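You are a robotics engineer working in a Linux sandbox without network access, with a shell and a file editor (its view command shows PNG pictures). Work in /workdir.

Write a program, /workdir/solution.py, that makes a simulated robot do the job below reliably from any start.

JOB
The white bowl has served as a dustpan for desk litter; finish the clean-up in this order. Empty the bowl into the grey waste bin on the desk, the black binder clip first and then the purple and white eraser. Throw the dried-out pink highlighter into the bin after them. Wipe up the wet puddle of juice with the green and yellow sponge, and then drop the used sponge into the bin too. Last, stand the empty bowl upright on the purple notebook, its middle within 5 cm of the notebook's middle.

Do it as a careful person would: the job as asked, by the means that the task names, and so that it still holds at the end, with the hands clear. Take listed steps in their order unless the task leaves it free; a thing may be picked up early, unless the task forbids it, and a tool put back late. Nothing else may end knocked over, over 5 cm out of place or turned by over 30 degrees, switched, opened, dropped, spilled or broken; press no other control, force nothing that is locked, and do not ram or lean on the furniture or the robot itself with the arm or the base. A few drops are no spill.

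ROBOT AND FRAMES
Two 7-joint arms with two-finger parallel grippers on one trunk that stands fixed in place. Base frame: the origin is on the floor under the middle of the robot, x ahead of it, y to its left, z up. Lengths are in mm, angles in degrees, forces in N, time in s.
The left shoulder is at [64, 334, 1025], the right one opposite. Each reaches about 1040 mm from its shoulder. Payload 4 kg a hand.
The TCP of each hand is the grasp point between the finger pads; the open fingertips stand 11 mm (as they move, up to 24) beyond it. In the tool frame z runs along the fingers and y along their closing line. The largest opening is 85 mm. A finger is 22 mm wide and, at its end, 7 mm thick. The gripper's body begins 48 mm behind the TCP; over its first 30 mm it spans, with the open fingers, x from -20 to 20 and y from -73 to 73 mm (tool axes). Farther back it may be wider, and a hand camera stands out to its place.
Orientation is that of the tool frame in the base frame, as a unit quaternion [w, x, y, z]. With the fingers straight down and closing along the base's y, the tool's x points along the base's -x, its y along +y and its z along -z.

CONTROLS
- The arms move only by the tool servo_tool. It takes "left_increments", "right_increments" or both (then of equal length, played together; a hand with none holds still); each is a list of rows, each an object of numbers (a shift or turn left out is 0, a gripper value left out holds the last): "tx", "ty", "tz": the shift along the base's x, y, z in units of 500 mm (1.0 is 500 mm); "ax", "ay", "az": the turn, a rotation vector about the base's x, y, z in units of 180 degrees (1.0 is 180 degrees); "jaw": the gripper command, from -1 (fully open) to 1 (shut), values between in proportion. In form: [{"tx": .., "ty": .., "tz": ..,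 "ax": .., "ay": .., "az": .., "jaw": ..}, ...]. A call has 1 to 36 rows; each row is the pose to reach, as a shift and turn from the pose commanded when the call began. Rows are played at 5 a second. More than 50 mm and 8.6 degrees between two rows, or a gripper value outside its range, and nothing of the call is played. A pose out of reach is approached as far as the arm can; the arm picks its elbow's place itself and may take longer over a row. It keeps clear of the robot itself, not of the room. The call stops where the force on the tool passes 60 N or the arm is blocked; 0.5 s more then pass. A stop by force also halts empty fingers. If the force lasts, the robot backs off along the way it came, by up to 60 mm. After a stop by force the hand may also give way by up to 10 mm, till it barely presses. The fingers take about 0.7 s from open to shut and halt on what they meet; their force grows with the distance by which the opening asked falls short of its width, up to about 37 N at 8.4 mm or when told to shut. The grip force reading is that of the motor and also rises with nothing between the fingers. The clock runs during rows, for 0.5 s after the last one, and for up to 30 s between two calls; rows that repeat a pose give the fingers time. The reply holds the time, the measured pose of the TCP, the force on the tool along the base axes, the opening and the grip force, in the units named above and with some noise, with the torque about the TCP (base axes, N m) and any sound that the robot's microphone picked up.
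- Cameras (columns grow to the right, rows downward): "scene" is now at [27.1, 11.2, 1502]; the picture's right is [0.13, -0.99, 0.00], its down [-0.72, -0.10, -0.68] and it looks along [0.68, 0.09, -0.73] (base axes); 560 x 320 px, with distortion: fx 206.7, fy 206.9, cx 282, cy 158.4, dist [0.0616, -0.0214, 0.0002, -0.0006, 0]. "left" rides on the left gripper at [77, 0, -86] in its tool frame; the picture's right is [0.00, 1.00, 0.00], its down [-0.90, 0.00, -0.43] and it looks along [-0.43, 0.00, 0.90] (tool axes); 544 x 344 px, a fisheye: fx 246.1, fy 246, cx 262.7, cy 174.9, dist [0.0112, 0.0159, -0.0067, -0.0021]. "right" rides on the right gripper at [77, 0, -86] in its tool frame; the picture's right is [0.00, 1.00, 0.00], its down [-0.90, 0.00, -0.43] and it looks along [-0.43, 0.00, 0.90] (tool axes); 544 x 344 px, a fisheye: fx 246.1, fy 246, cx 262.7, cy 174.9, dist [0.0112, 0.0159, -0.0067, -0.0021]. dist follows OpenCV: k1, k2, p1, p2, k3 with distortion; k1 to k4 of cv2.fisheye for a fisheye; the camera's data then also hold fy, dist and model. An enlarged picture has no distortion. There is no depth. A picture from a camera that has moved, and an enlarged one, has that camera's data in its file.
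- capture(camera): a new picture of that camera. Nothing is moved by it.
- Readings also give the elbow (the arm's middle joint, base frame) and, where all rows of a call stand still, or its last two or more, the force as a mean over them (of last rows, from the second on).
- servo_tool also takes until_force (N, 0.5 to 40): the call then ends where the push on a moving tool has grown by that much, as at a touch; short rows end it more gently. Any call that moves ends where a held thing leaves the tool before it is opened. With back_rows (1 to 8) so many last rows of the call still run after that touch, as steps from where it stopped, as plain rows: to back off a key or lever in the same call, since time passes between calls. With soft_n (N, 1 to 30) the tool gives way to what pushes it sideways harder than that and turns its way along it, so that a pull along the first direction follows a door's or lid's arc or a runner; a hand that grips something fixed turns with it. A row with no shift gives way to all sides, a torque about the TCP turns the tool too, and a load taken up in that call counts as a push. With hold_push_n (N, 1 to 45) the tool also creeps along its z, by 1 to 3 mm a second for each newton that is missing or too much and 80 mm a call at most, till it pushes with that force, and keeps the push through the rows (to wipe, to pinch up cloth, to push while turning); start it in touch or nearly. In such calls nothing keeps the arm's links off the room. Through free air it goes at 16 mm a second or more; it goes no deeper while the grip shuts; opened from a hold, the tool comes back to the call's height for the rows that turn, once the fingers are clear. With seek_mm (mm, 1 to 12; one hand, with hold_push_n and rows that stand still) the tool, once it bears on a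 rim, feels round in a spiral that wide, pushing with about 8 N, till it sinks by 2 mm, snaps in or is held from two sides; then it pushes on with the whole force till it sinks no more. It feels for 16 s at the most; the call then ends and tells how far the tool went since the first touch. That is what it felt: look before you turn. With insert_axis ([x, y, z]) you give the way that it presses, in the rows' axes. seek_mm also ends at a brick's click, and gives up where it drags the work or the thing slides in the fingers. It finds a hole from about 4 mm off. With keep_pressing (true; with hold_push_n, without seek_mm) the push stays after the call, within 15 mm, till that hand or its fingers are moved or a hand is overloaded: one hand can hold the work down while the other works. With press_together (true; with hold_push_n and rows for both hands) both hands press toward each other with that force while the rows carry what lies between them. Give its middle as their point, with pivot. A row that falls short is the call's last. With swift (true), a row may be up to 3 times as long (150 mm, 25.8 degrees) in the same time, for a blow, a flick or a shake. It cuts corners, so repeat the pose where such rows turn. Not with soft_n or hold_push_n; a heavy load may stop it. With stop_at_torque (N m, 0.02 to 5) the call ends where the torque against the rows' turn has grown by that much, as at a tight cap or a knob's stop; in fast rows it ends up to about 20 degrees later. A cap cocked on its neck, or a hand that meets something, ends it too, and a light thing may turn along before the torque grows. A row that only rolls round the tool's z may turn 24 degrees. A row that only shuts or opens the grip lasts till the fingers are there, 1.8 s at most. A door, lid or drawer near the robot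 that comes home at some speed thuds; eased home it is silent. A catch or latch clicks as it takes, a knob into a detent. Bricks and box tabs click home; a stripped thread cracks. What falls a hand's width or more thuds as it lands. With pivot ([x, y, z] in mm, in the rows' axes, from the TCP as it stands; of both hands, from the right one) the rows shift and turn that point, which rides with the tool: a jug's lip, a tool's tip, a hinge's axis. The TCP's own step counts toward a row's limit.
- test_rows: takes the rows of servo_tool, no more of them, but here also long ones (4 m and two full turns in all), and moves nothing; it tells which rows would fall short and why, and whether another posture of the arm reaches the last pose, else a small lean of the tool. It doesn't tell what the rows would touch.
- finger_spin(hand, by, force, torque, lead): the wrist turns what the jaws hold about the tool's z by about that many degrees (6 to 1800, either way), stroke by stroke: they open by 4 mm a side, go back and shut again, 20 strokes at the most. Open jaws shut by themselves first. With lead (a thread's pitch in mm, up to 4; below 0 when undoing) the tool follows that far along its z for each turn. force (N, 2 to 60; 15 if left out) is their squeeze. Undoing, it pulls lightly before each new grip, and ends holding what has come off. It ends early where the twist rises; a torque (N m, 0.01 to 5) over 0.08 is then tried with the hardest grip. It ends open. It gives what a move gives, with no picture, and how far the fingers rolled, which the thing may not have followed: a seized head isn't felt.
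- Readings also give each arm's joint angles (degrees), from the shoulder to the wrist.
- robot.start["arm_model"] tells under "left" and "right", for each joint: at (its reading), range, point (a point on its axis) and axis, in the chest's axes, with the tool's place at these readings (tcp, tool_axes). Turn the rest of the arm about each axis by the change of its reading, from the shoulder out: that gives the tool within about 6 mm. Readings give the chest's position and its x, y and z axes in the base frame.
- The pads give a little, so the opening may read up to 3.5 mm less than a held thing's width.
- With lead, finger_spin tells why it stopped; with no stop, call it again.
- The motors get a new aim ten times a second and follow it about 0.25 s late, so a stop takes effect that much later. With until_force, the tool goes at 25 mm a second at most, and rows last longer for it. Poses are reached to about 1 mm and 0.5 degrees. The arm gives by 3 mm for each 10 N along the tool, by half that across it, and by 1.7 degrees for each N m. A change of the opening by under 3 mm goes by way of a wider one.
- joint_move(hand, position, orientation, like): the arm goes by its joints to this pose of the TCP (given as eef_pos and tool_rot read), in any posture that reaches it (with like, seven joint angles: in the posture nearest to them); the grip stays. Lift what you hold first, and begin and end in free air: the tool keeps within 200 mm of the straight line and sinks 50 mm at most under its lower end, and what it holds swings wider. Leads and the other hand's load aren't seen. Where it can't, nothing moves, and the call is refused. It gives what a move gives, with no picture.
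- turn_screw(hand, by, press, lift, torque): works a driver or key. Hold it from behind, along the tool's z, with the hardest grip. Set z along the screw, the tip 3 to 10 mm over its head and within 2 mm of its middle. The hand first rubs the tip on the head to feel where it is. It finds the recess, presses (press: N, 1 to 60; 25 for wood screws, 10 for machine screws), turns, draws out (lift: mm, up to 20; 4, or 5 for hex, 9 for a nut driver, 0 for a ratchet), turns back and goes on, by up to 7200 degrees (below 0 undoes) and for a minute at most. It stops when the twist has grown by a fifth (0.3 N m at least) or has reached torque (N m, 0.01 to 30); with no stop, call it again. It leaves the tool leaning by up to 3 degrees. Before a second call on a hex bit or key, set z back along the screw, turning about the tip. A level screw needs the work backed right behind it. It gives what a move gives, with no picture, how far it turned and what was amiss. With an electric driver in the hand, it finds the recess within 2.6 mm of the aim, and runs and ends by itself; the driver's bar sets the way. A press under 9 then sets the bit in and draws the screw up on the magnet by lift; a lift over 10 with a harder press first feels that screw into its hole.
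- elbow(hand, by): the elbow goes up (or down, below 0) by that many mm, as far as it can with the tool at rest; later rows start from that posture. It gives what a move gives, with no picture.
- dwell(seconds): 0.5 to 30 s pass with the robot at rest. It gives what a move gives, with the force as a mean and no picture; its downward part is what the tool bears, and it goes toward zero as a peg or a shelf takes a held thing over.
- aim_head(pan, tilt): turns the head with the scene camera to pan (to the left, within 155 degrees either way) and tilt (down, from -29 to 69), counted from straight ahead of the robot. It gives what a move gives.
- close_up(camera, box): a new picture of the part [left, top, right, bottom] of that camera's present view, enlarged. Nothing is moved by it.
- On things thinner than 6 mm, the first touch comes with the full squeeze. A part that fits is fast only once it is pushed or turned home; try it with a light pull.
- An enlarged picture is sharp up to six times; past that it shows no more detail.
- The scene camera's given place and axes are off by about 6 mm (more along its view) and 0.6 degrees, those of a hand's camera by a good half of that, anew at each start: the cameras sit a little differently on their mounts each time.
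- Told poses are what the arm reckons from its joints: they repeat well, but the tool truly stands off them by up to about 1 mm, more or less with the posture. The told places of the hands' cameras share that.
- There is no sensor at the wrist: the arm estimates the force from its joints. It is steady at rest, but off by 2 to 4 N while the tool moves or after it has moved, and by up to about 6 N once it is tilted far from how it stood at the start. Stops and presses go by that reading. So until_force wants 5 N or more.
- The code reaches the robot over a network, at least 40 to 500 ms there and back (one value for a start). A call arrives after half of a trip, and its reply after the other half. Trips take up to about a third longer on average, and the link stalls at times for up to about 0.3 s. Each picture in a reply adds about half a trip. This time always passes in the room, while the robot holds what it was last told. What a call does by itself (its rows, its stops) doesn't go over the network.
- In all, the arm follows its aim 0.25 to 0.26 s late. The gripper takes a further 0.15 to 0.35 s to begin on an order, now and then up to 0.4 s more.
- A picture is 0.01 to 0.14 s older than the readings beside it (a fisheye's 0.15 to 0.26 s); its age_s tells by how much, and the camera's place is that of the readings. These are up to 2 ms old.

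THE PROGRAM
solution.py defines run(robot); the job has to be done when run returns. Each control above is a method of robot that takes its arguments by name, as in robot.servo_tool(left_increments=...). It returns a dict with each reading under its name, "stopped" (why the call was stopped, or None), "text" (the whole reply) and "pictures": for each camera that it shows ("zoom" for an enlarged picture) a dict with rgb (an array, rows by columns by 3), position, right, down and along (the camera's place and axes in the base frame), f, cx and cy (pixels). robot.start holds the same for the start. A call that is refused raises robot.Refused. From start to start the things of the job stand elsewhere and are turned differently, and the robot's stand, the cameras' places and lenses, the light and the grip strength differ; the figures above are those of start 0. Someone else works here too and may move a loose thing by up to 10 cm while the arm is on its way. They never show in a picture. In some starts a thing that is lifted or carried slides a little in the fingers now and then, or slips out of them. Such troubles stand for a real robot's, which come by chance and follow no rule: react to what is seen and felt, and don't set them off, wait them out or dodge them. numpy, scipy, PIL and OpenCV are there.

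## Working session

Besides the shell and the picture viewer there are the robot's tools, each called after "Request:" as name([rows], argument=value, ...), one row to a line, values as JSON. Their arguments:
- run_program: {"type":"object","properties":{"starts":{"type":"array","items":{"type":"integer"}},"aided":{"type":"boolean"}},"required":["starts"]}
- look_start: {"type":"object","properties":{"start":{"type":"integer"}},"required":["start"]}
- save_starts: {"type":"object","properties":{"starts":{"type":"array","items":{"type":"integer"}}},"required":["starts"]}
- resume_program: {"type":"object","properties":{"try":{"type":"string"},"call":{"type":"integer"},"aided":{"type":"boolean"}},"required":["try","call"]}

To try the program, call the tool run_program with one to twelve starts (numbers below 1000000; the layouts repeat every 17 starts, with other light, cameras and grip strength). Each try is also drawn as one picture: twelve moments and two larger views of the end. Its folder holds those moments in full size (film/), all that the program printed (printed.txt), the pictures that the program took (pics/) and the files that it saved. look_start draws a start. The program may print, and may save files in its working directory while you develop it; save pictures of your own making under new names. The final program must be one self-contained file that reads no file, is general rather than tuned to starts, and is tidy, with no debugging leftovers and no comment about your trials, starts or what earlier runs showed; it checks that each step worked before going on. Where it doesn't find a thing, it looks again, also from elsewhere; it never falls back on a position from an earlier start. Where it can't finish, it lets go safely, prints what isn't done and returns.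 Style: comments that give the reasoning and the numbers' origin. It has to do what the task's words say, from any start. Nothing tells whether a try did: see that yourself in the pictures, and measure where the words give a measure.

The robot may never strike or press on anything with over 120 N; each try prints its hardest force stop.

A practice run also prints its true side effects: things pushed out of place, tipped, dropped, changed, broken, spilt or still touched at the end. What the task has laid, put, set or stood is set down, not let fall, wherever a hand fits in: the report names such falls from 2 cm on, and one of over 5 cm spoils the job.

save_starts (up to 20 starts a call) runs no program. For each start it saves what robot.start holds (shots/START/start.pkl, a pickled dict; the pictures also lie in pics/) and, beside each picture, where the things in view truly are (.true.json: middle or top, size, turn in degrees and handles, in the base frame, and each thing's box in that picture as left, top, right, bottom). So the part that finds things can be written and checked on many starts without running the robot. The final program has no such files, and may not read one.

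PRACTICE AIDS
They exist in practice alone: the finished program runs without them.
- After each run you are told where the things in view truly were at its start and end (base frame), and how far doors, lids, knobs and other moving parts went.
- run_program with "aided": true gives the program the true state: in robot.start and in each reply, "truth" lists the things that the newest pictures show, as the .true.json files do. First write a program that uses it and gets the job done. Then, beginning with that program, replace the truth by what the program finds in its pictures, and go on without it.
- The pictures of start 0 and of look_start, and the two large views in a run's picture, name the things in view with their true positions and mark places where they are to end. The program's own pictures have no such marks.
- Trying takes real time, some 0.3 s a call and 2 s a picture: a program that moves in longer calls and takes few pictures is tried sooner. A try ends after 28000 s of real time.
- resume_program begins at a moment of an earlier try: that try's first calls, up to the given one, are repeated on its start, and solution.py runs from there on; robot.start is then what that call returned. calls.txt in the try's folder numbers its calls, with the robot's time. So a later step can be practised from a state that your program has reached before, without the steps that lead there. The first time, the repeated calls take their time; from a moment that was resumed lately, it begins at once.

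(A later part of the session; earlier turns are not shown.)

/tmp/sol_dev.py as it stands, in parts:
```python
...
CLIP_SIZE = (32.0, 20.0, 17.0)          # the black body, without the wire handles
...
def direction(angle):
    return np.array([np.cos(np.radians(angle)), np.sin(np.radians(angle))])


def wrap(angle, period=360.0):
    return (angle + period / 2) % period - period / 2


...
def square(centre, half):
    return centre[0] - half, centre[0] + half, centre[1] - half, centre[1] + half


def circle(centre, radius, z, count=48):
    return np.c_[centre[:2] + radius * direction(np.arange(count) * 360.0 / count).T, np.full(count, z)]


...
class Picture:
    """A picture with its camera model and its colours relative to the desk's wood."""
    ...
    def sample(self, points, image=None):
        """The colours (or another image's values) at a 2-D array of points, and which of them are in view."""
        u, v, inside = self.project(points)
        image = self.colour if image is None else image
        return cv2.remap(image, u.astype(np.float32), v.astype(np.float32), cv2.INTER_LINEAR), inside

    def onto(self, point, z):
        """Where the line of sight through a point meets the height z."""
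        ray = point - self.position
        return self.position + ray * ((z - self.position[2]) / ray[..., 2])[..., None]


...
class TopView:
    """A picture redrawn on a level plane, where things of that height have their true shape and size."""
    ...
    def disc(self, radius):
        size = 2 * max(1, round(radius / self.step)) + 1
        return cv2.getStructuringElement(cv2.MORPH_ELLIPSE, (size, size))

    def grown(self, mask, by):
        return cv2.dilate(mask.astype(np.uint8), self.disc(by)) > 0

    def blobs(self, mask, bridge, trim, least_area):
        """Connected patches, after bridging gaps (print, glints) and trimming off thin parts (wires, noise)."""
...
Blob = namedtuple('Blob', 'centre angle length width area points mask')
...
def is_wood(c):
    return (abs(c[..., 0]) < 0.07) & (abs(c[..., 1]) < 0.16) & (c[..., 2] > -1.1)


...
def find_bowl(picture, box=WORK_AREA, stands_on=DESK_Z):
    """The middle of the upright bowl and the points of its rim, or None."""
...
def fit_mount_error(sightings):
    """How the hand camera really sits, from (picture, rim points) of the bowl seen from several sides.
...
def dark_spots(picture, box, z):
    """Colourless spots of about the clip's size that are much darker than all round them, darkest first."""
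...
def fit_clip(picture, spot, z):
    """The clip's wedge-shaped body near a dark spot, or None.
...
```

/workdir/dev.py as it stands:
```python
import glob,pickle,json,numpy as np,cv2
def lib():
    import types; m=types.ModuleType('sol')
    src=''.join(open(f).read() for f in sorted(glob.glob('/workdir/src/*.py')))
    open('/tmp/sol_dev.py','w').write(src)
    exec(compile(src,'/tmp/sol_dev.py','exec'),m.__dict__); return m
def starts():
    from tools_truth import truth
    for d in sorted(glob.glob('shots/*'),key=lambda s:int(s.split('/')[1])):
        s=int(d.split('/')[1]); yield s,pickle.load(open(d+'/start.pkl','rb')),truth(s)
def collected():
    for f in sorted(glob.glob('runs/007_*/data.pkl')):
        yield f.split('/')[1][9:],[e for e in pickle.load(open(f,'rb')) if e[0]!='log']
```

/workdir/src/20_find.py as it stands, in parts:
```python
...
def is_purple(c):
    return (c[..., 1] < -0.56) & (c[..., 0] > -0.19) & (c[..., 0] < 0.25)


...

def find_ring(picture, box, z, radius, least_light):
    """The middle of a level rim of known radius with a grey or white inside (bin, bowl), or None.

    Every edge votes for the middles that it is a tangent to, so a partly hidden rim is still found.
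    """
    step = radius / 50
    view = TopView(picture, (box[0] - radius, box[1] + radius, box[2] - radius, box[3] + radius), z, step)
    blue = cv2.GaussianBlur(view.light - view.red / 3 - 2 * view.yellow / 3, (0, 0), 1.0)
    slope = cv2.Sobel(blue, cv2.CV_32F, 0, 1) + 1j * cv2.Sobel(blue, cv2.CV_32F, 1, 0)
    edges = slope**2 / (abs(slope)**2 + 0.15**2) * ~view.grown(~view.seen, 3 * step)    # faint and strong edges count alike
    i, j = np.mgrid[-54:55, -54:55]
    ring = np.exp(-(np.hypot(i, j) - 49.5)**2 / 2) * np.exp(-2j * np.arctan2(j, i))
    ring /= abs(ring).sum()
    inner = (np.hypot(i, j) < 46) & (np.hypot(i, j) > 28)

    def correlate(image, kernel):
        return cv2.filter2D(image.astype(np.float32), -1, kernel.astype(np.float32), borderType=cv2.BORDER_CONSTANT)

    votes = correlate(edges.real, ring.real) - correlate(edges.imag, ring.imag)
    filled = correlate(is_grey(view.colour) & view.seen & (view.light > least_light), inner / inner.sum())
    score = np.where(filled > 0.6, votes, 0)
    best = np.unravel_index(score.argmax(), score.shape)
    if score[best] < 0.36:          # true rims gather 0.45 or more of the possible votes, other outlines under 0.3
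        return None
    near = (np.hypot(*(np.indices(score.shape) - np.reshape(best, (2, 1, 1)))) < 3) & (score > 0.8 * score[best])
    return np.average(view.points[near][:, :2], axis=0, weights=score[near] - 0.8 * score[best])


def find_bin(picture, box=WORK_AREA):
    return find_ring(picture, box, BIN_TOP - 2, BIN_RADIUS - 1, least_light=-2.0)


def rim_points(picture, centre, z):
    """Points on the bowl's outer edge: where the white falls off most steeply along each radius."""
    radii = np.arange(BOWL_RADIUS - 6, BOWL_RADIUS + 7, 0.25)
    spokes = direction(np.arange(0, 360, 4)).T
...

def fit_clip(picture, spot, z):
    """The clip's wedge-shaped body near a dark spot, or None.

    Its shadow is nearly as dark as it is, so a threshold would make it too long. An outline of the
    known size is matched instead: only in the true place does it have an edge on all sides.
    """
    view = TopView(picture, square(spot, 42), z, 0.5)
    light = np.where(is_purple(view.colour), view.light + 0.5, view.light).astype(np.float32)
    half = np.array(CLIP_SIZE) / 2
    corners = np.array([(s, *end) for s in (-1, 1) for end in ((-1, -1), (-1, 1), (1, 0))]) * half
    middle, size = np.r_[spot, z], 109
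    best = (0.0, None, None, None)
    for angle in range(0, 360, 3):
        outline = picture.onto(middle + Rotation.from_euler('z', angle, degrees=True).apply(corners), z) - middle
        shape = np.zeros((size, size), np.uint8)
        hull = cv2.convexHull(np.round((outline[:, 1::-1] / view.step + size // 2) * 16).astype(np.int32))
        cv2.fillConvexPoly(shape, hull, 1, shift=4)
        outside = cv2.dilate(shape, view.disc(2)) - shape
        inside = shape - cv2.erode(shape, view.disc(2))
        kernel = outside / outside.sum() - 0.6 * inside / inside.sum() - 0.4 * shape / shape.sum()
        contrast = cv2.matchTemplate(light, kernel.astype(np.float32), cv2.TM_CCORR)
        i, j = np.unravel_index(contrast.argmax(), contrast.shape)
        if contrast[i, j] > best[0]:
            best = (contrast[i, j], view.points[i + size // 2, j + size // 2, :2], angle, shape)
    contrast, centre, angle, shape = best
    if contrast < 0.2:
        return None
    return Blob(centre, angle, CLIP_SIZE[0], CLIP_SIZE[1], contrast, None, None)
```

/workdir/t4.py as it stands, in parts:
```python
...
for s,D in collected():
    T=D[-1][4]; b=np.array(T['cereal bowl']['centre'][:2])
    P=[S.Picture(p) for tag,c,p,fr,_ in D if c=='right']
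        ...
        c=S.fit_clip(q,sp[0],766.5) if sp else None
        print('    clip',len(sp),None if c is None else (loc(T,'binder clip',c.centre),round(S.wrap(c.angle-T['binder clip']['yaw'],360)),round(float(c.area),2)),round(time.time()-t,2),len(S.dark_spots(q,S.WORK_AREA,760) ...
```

View /workdir/view/a.png

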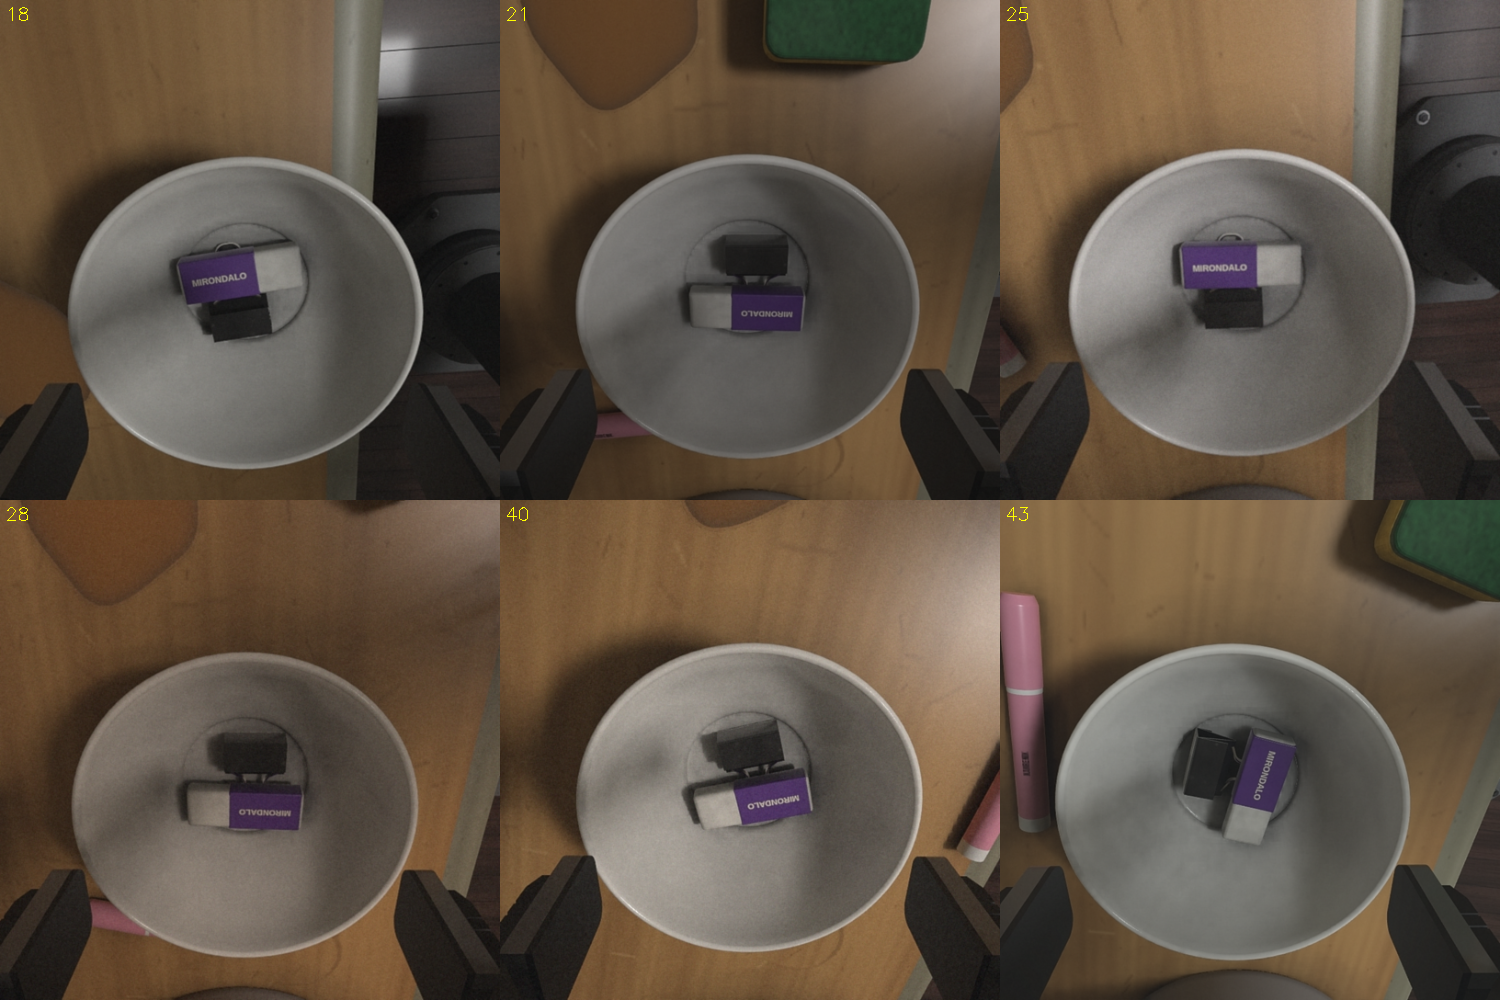

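```bash
cd /workdir; cat > t5.py <<'E'
from dev import *
S=lib(); np.set_printoptions(precision=1,suppress=True,linewidth=200)
def loc(T,n,c):
    d=c-np.array(T[n]['centre'][:2]); return np.array([d@S.direction(T[n]['yaw']),d@S.direction(T[n]['yaw']+90)])
ims=[]
for s,D in collected():
    T=D[-1][4]; b=np.array(T['cereal bowl']['centre'][:2])
    P=[S.Picture(p) for tag,c,p,fr,_ in D if c=='right']
    sig=[(p,S.find_bowl(p,S.square(b,40))[1]) for p in P]
    e,m=S.fit_mount_error(sig[:5])
    Q=[S.Picture(p.data,e) for p in P]
    row=[]
    for q in Q[4:]:
        sp=S.dark_spots(q,S.square(b,60),767)
        c=S.fit_clip(q,sp[0],766.5)
        v=S.TopView(q,S.square(b,50),766.5,0.25)
        im=np.clip((v.light+1.5)/2.2*255,0,255).astype('u1'); im=cv2.cvtColor(im,cv2.COLOR_GRAY2BGR)
        def px(p): return tuple(int(x) for x in ((np.array(p)-(b-50))/0.25)[::-1])
        cv2.circle(im,px(sp[0]),3,(0,0,255),-1)
        ex,ey=S.direction(c.angle),S.direction(c.angle+90)
        cv2.polylines(im,[np.array([px(c.centre+ex*i*16+ey*j*10) for i,j in((1,1),(1,-1),(-1,-1),(-1,1))])],True,(0,255,0))
        t=T['binder clip']; ex,ey=S.direction(t['yaw']),S.direction(t['yaw']+90); cc=np.array(t['centre'][:2])-16.5*ey
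        cv2.polylines(im,[np.array([px(cc+ex*i*16+ey*j*10) for i,j in((1,1),(1,-1),(-1,-1),(-1,1))])],True,(255,100,0))
        cv2.putText(im,s,(5,20),0,.6,(0,255,255)); ims.append(im)
cv2.imwrite('view/a.png',np.vstack([np.hstack(ims[i:i+4]) for i in(0,4,8)]))
E
python3 t5.py
```

```text
(no output)
```

View /workdir/view/a.png

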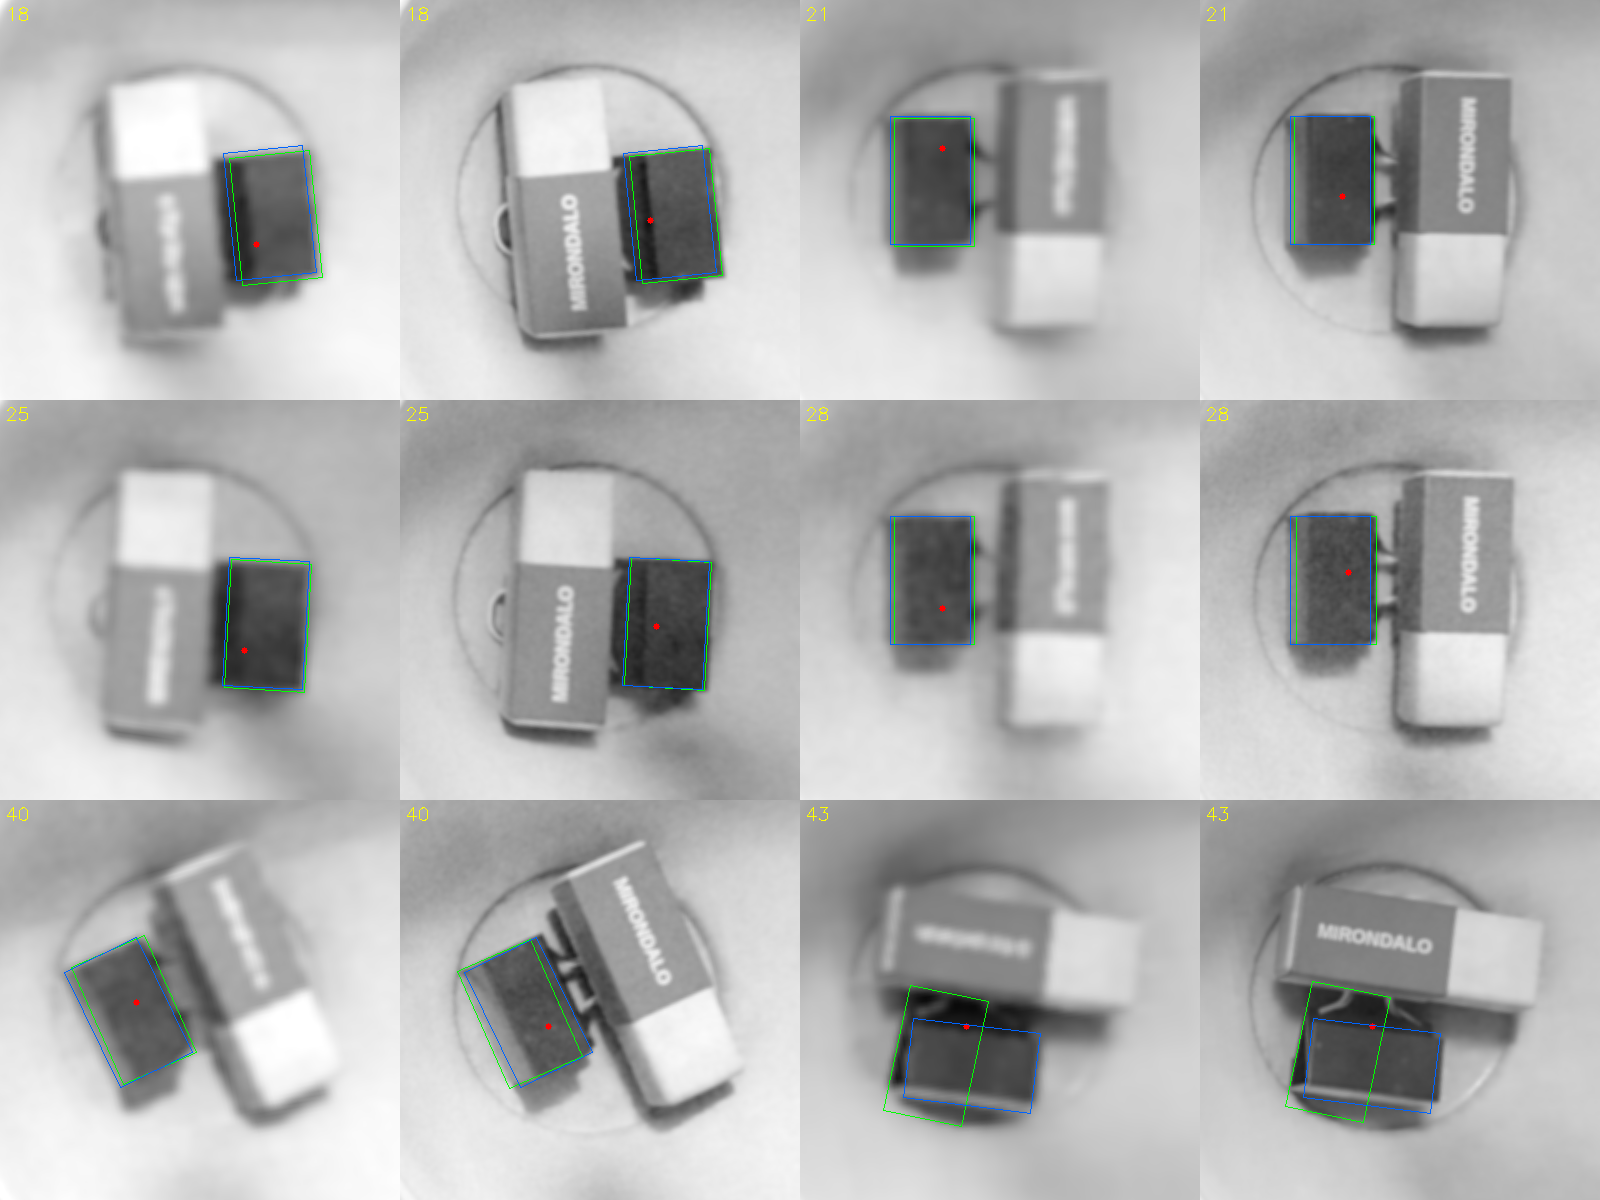

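```bash
cd /workdir; python3 - <<'E'
import re
s=open('src/20_find.py').read()
i=s.index('def fit_clip')
s=s[:i]+'''def fit_clip(picture, spot, z):
    """The clip's wedge-shaped body near a dark spot, or None.

    Shadows beside it are as dark as it is, so a threshold would give it a wrong shape. Its known outline is
    matched instead: only in the true place is it dark inside and has an edge along all of its sides.
    """
    view = TopView(picture, square(spot, 44), z, 0.5)
    light = np.where(is_purple(view.colour), view.light + 0.5, view.light).astype(np.float32)
    edges = edge_field(cv2.GaussianBlur(view.light, (0, 0), 1.0), EDGE)
    corners = np.array([(s, *end) for s in (-1, 1) for end in ((-1, -1), (-1, 1), (1, 0))]) * CLIP_SIZE / 2
    middle, size = np.r_[spot, z], 109
    best = (0.0, None, None, 0.0)
    for angle in range(0, 360, 4):
        outline = picture.onto(middle + Rotation.from_euler('z', angle, degrees=True).apply(corners), z) - middle
        shape = np.zeros((size, size), np.uint8)
        hull = cv2.convexHull(np.round((outline[:, 1::-1] / view.step + size // 2) * 16).astype(np.int32))
        cv2.fillConvexPoly(shape, hull, 1, shift=4)
        outside = cv2.dilate(shape, view.disc(2)) - shape
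        darker = correlate(light, outside / outside.sum() - shape / shape.sum())
        sides = edge_field(cv2.GaussianBlur(shape.astype(np.float32), (0, 0), 1.0), 10.0)
        score = (edge_match(edges, sides) + W * darker)[size // 2:-size // 2, size // 2:-size // 2]
        i, j = np.array(np.unravel_index(score.argmax(), score.shape)) + size // 2
        if score.max() > best[0]:
            best = (score.max(), view.points[i, j, :2], angle, darker[i, j])
    score, centre, angle, darker = best
    if darker < 0.2:
        return None
    return Blob(centre, angle, CLIP_SIZE[0], CLIP_SIZE[1], score, None, None)
'''
a=s.index('def find_ring'); 
s=s[:a]+'''def correlate(image, kernel):
    return cv2.filter2D(image.astype(np.float32), -1, kernel.astype(np.float32), borderType=cv2.BORDER_CONSTANT)


def edge_field(image, faint):
    """Edges as complex numbers of twice their angle, so that dark-to-light and light-to-dark count alike.

    So do all edges that are steeper than `faint`.
    """
    slope = cv2.Sobel(image, cv2.CV_32F, 0, 1) + 1j * cv2.Sobel(image, cv2.CV_32F, 1, 0)
    return slope**2 / (abs(slope)**2 + faint**2)


def edge_match(edges, outline):
    """For every place of an outline, the share of it that runs along edges."""
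    return (correlate(edges.real, outline.real) + correlate(edges.imag, outline.imag)) / abs(outline).sum()


EDGE, W = 0.2, 0.3
'''+s[a:]
old=s[s.index("    slope = cv2.Sobel(blue"):s.index("    filled = correlate(")]
new='''    edges = edge_field(blue, 0.15) * ~view.grown(~view.seen, 3 * step)
    i, j = np.mgrid[-54:55, -54:55]
    votes = edge_match(edges, np.exp(-(np.hypot(i, j) - 49.5)**2 / 2 + 2j * np.arctan2(j, i)))
    inner = (np.hypot(i, j) < 46) & (np.hypot(i, j) > 28)
'''
s=s.replace(old,new)
open('src/20_find.py','w').write(s)
E
cat > t4.py <<'E'
from dev import *
import time
S=lib(); np.set_printoptions(precision=1,suppress=True,linewidth=200)
def loc(T,n,c):
    d=c-np.array(T[n]['centre'][:2]); return np.array([d@S.direction(T[n]['yaw']),d@S.direction(T[n]['yaw']+90)])
data=[]
for s,D in collected():
    T=D[-1][4]; b=np.array(T['cereal bowl']['centre'][:2])
    P=[S.Picture(p) for tag,c,p,fr,_ in D if c=='right']
    sig=[(p,S.find_bowl(p,S.square(b,40))[1]) for p in P]
    e,m=S.fit_mount_error(sig[:5])
    Q=[S.Picture(p.data,e) for p in P]
    data.append((s,T,b,Q,[S.dark_spots(q,S.square(b,60),767) for q in Q]))
for S.EDGE,S.W in ((0.2,0.3),(0.1,0.3),(0.4,0.3),(0.2,0.6),(0.2,0.1)):
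  print('--',S.EDGE,S.W)
  for s,T,b,Q,sps in data:
    o=s
    for q,sp in zip(Q,sps):
        t=time.time()
        c=S.fit_clip(q,sp[0],766.5) if sp else None
        if c is None: o+=' | none'; continue
        l=loc(T,'binder clip',c.centre)
        o+=f" | {l[0]:5.1f} {l[1]+16.5:5.1f} {S.wrap(c.angle-T['binder clip']['yaw'],360):4.0f} {c.area:.2f}"
    print(o,round(time.time()-t,2))
E
python3 t4.py
```

```text
-- 0.2 0.3
18 |  -0.1   0.9   -2 0.92 |  -1.2   0.5   -2 0.78 |  -2.7   0.7 -178 0.85 |  -0.6   1.0 -178 0.97 |  -1.4  -1.5 -178 1.06 |   0.1   2.9   -2 1.01 0.47
21 |  -0.5   3.5    0 0.96 |   0.5   2.5 -180 0.91 |   1.0   2.5    0 0.87 |   0.0   2.5    0 0.89 |   0.5   1.0    0 0.82 |   0.0   1.0    0 0.79 0.47
25 |  -0.3   2.5    3 0.82 |   0.2   4.0  171 0.62 |  -2.8   3.3   -1 0.80 |  -0.2   1.5  179 0.97 |  -0.6  -0.1  179 1.08 |   0.2   4.0   -1 0.97 0.47
28 |  -1.0   3.5    0 0.96 |   0.5   2.5 -180 0.87 |   1.5   3.0    0 0.76 |   0.0   2.5    0 0.86 |   0.0   1.0    0 0.89 |  -0.5   1.5    0 0.77 0.48
40 |  -1.0   2.0 -178 0.95 |   0.6   2.9  178 0.82 |   0.4   2.4    2 0.76 |  -1.2   2.6    2 0.87 |  -0.5   1.7    2 0.76 |  -0.7   1.3   -2 0.78 0.47
43 |  -1.7   1.7   -3 0.69 |  -0.2  -2.7   -3 0.62 |  -1.5  -4.3  177 0.67 |  -2.1   5.2   -3 0.69 |  -2.2  -2.4   -3 0.70 |  -1.9   3.2    1 0.68 0.47
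-- 0.1 0.3
18 |  -0.1   0.9   -2 0.98 |  -0.7   0.5   -2 0.85 |  -3.2   0.2 -174 0.90 |  -0.1   0.9 -178 1.02 |  -1.4  -1.5 -178 1.10 |   0.1   2.9   -2 1.04 0.46
21 |  -1.0   3.5    0 1.02 |   0.5   3.0 -180 0.98 |   1.0   2.5    0 0.95 |   0.0   2.5    0 0.97 |   0.0   1.0    0 0.87 |   0.0   1.0    0 0.84 0.45
25 |  -0.2   2.0    3 0.91 |   0.7   3.5  171 0.75 |  -2.8   3.3   -1 0.90 |  -0.2   2.0  179 1.05 |  -0.6  -0.1  179 1.12 |   0.2   4.0   -1 1.00 0.45
28 |  -1.0   3.5    0 1.03 |   0.5   2.5 -180 0.95 |   1.0   3.0    0 0.83 |   0.0   2.5    0 0.96 |   0.0   1.0    0 0.94 |  -0.5   1.5    0 0.82 0.45
40 |  -1.0   2.0 -178 1.02 |   0.6   2.9  178 0.89 |   0.4   2.4    2 0.84 |  -1.2   2.6    2 0.95 |  -0.5   1.7    2 0.82 |  -0.7   1.3   -2 0.82 0.46
43 |  -1.7   1.7   -3 0.78 |  -0.2  -2.7   -3 0.70 |  -1.4  -4.8  177 0.76 |  -2.6   5.1   -3 0.79 |  -2.2  -2.4   -3 0.77 |  -1.8   2.2    1 0.70 0.46
-- 0.4 0.3
18 |  -0.6   1.0   -2 0.77 |  -2.2   0.6   -2 0.63 |  -2.2   0.6 -178 0.72 |  -0.6   1.0 -178 0.84 |  -1.3  -1.0 -178 0.96 |   0.1   2.9   -2 0.93 0.45
21 |  -0.5   3.5    0 0.79 |   0.5   2.5 -180 0.75 |   1.0   2.5    0 0.69 |   0.0   2.5    0 0.68 |   0.5   1.0    0 0.69 |   0.0   1.0    0 0.69 0.46
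25 |  -0.3   2.5    3 0.63 |  -0.4   4.5  171 0.44 |  -2.8   2.8   -1 0.61 |  -0.7   1.4  179 0.79 |  -0.6  -0.1  179 0.95 |  -0.1  -0.5  179 0.90 0.48
28 |  -0.5   2.5 -180 0.78 |   0.5   2.5 -180 0.70 |   1.5   3.0    0 0.61 |   0.0   2.5    0 0.65 |   0.0   1.0    0 0.75 |  -0.5   1.5    0 0.67 0.44
40 |  -0.5   1.7  178 0.79 |   1.0   2.6  178 0.67 |   0.4   2.4    2 0.57 |  -0.8   2.4    2 0.70 |  -0.5   1.7    2 0.64 |  -0.7   1.3   -2 0.68 0.44
43 |  -1.2   5.8    1 0.52 |  -0.6  -3.2    1 0.46 |  -1.4  -4.8  177 0.48 |  -2.2   5.7   -3 0.51 |  -2.4   3.1    1 0.58 |  -1.4   3.2    1 0.62 0.44
-- 0.2 0.6
18 |  -0.1   0.9   -2 1.11 |  -1.2   0.5   -2 0.92 |  -2.7   0.7 -178 1.01 |  -0.6   1.0 -178 1.18 |  -1.3  -1.0 -178 1.30 |   0.1   2.9   -2 1.26 0.45
21 |  -0.5   3.5    0 1.14 |   0.5   3.0 -180 1.09 |   1.0   2.5    0 1.01 |   0.0   2.5    0 1.04 |   0.5   1.0    0 0.97 |   0.0   1.0    0 0.94 0.46
25 |  -0.3   2.5    3 0.96 |   0.2   4.0  171 0.74 |  -2.8   3.3   -1 0.93 |  -0.2   2.0  179 1.18 |  -0.6  -0.1  179 1.30 |   0.2   4.0   -1 1.19 0.47
28 |  -1.0   3.5    0 1.13 |   0.5   2.5 -180 1.04 |   1.5   3.0    0 0.90 |   0.0   2.5    0 1.02 |   0.0   1.0    0 1.05 |  -0.5   1.5    0 0.92 0.46
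40 |  -1.0   2.0 -178 1.15 |   0.6   2.9  178 0.97 |   0.4   2.4    2 0.88 |  -1.2   2.6    2 1.04 |  -0.5   1.7    2 0.91 |  -0.7   1.3   -2 0.93 0.46
43 |  -1.0  -3.8 -179 0.80 |  -0.2  -2.7   -3 0.69 |  -1.4  -4.8  177 0.75 |  -2.1   5.2   -3 0.83 |  -2.1  -3.4  177 0.79 |  -1.4   3.2    1 0.79 0.46
-- 0.2 0.1
18 |  -0.1   0.9   -2 0.80 |  -1.2   0.5   -2 0.68 |  -3.2   0.2 -174 0.74 |  -0.6   1.0 -178 0.83 |  -1.4  -1.5 -178 0.90 |   0.1   2.9   -2 0.84 0.46
21 |  -0.5   3.5    0 0.83 |   0.5   2.5 -180 0.79 |   1.0   2.5    0 0.77 |   0.0   2.0    0 0.78 |   0.5   1.0    0 0.71 |   0.0   1.0    0 0.69 0.46
25 |  -0.3   2.5    3 0.73 |   0.2   4.0  171 0.55 |  -2.8   2.8   -1 0.72 |  -0.2   1.5  179 0.84 |  -0.6  -0.1  179 0.93 |  -0.1  -0.5  179 0.84 0.47
28 |  -1.0   3.5    0 0.84 |   0.5   2.5 -180 0.76 |   1.5   3.0    0 0.67 |   0.0   2.5    0 0.76 |   0.0   1.0    0 0.78 |  -0.5   1.5    0 0.67 0.47
40 |  -1.0   2.0 -178 0.82 |   0.6   2.9  178 0.72 |   0.4   2.4    2 0.68 |  -1.2   2.6    2 0.76 |  -0.5   1.7    2 0.67 |  -0.7   1.3   -2 0.68 0.47
43 |  -1.7   1.7   -3 0.61 |  -0.2  -2.2   -3 0.57 |  -1.5  -4.3  177 0.62 |  -1.7  -2.3    1 0.62 |  -2.2  -2.4   -3 0.64 |  -1.9   3.2    1 0.60 0.46
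```

```bash
cd /workdir; sed -i 's/^EDGE, W = 0.2, 0.3$//; s/, EDGE)/, 0.2)/; s/+ W \* darker/+ 0.3 * darker/' src/20_find.py; cat > t6.py <<'E'
from dev import *
S=lib()
ims=[]
def show(p,s):
    v=S.TopView(p,(400,780,-560,-100),750,2.0)
    def ch(a,k): return np.clip(128+a*k,0,255).astype('u1')
    rgb,_=p.sample(v.points,p.rgb)
    im=np.hstack([rgb[:,:,::-1],cv2.cvtColor(ch(v.red,600),cv2.COLOR_GRAY2BGR),cv2.cvtColor(ch(v.yellow,600),cv2.COLOR_GRAY2BGR)])*np.tile(v.seen,3)[...,None]
    im=np.ascontiguousarray(im[::-1,::-1].astype('u1')); cv2.putText(im,str(s),(5,20),0,.6,(0,255,255)); ims.append(im)
for s,D in collected():
    P=[S.Picture(p) for tag,c,p,fr,_ in D if c=='right']
    show(P[0],s); show(P[2],s)
cv2.imwrite('view/a.png',np.vstack([np.hstack(ims[i:i+2]) for i in range(0,12,2)]))
E
python3 t6.py
```

```text
(no output)
```

View /workdir/view/a.png

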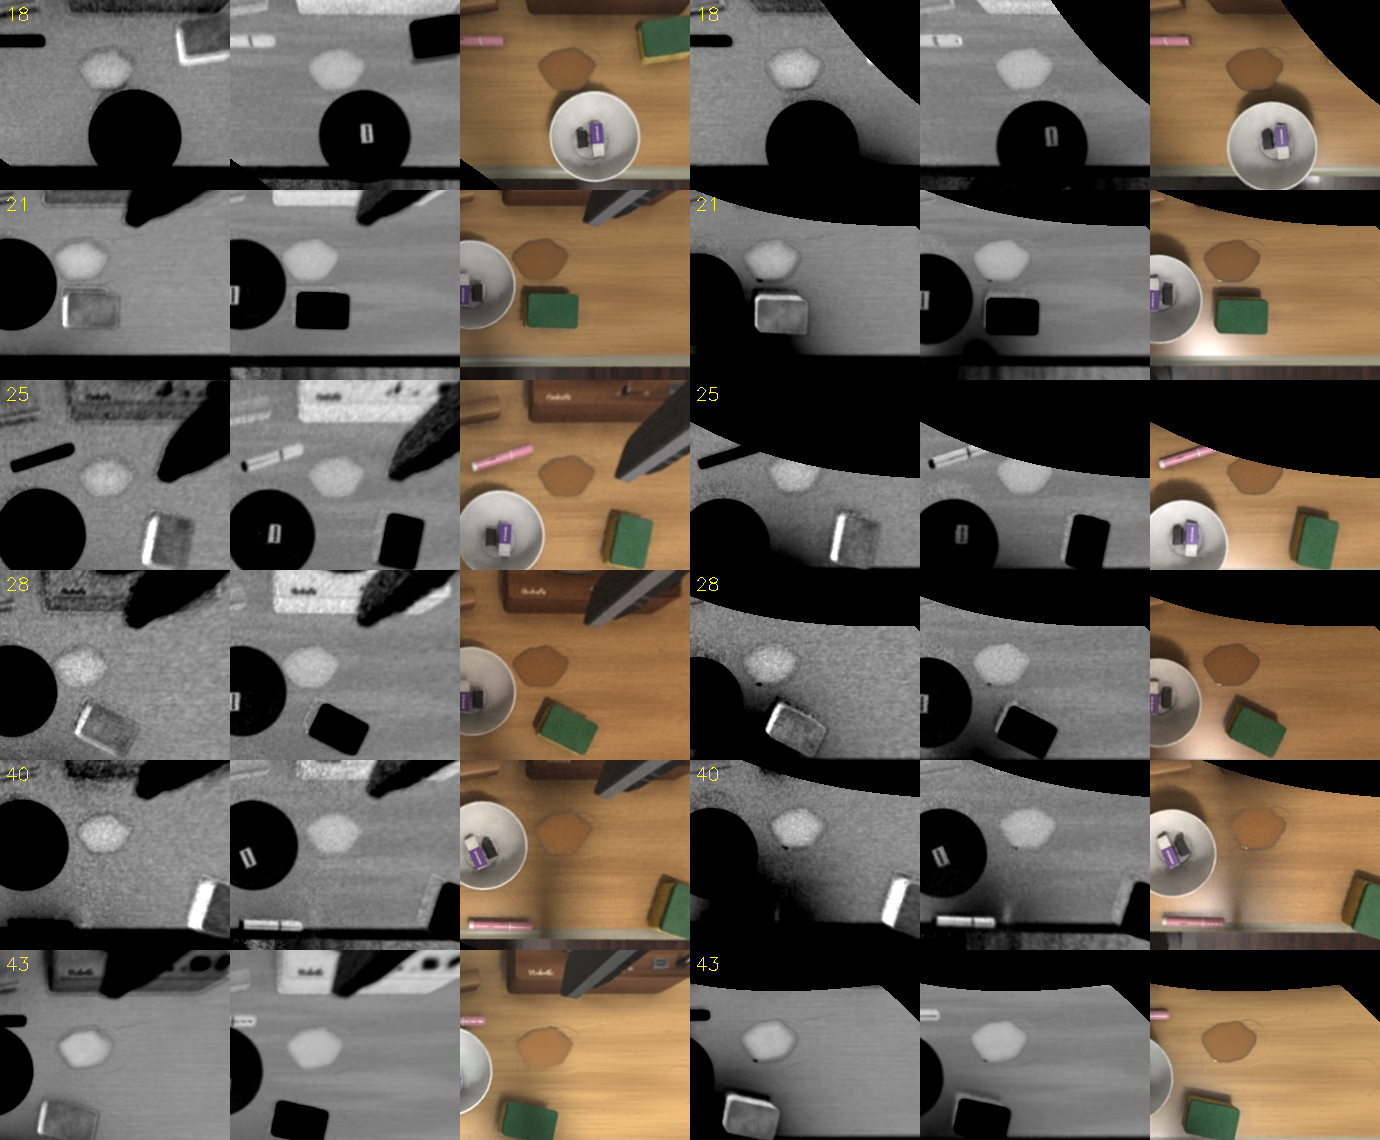

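```bash
cd /workdir; cat > t7.py <<'E'
from dev import *
S=lib(); np.set_printoptions(precision=2,suppress=True,linewidth=220)
def is_juice(c): return (c[...,0]>0.065)&(c[...,0]<0.3)&(c[...,1]>0)&(c[...,1]<0.35)
def juice(p,box=S.WORK_AREA):
    v=S.TopView(p,box,750,1.5)
    c=cv2.GaussianBlur(v.colour,(0,0),1.3)
    out=[]
    for b in v.blobs(is_juice(c),3,3,100):
        ring=v.grown(b.mask,14)&~v.grown(b.mask,6)&v.seen
        out.append((b.area,b.centre.round(),round(b.length),round(b.width),np.median(c[b.mask],axis=0),round(float(S.is_wood(c[ring]).mean()),2)))
    return sorted(out,key=lambda o:-o[0])
for s,st,T in starts():
    o=juice(S.Picture(st['pictures']['right']))
    print(s,len(o),' | '.join(' '.join(map(str,x)) for x in o[:3]))
E
python3 t7.py
```

```text
0 1 4569.75 [ 588. -315.] 80 75 [ 0.09  0.07 -0.08] 1.0
1 1 4621.5 [ 636. -312.] 86 71 [ 0.09  0.06 -0.14] 0.86
2 2 4383.0 [ 573. -356.] 91 65 [ 0.09  0.07 -0.12] 1.0 | 229.5 [581. 534.] 27 10 [ 0.11  0.02 -0.85] 0.54
3 1 4691.25 [ 534. -266.] 94 66 [ 0.09  0.07 -0.11] 1.0
4 1 4446.0 [ 636. -268.] 92 65 [ 0.08  0.06 -0.12] 1.0
5 1 4563.0 [ 590. -316.] 81 74 [ 0.09  0.07 -0.06] 1.0
6 1 4488.75 [ 637. -316.] 93 64 [ 0.08  0.06 -0.11] 1.0
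7 1 4491.0 [ 582. -312.] 84 73 [ 0.08  0.06 -0.11] 1.0
8 1 4828.5 [ 596. -318.] 99 68 [ 0.09  0.07 -0.09] 1.0
9 1 4659.75 [ 593. -265.] 93 65 [ 0.09  0.08 -0.12] 1.0
10 1 4513.5 [ 634. -317.] 94 64 [ 0.09  0.06 -0.08] 1.0
11 1 4450.5 [ 588. -265.] 80 76 [ 0.09  0.06 -0.11] 1.0
12 1 4772.25 [ 589. -362.] 83 78 [ 0.09  0.06 -0.12] 1.0
13 1 4272.75 [ 626. -320.] 92 64 [ 0.08  0.06 -0.09] 1.0
14 1 4430.25 [ 647. -310.] 82 75 [ 0.08  0.06 -0.11] 1.0
15 1 4554.0 [ 579. -311.] 91 65 [ 0.09  0.07 -0.09] 1.0
16 1 4720.5 [ 638. -313.] 81 77 [ 0.09  0.06 -0.13] 1.0
100 1 4727.25 [ 589. -316.] 82 75 [ 0.09  0.07 -0.08] 1.0
101 1 4587.75 [ 633. -310.] 94 66 [ 0.08  0.06 -0.11] 1.0
102 1 4810.5 [ 592. -311.] 89 72 [ 0.09  0.08 -0.09] 1.0
103 1 4502.25 [ 641. -315.] 88 68 [ 0.09  0.06 -0.12] 0.84
104 1 4783.5 [ 590. -373.] 79 78 [ 0.08  0.07 -0.14] 1.0
105 1 4860.0 [ 538. -264.] 81 79 [ 0.09  0.07 -0.08] 1.0
106 1 4578.75 [ 633. -264.] 81 75 [ 0.09  0.06 -0.13] 1.0
107 1 4556.25 [ 590. -319.] 94 66 [ 0.09  0.07 -0.09] 1.0
108 1 4601.25 [ 639. -316.] 94 66 [ 0.09  0.06 -0.1 ] 1.0
109 1 4749.75 [ 585. -316.] 81 78 [ 0.09  0.07 -0.1 ] 1.0
110 1 4626.0 [ 592. -317.] 87 73 [ 0.09  0.07 -0.11] 1.0
111 1 4833.0 [ 586. -263.] 89 70 [ 0.09  0.08 -0.11] 1.0
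112 1 4385.25 [ 635. -314.] 81 74 [ 0.08  0.06 -0.14] 1.0
113 1 4590.0 [ 588. -264.] 92 68 [ 0.09  0.07 -0.1 ] 1.0
114 1 4907.25 [ 587. -374.] 85 79 [ 0.09  0.07 -0.12] 1.0
115 1 4763.25 [ 638. -323.] 81 78 [ 0.08  0.07 -0.11] 0.99
116 1 4362.75 [ 640. -316.] 81 72 [ 0.08  0.06 -0.1 ] 1.0
117 1 4806.0 [ 586. -316.] 94 68 [ 0.09  0.07 -0.11] 1.0
118 1 4320.0 [ 632. -315.] 78 76 [ 0.09  0.06 -0.1 ] 1.0
119 1 4803.75 [ 592. -314.] 89 73 [ 0.09  0.08 -0.09] 1.0
```

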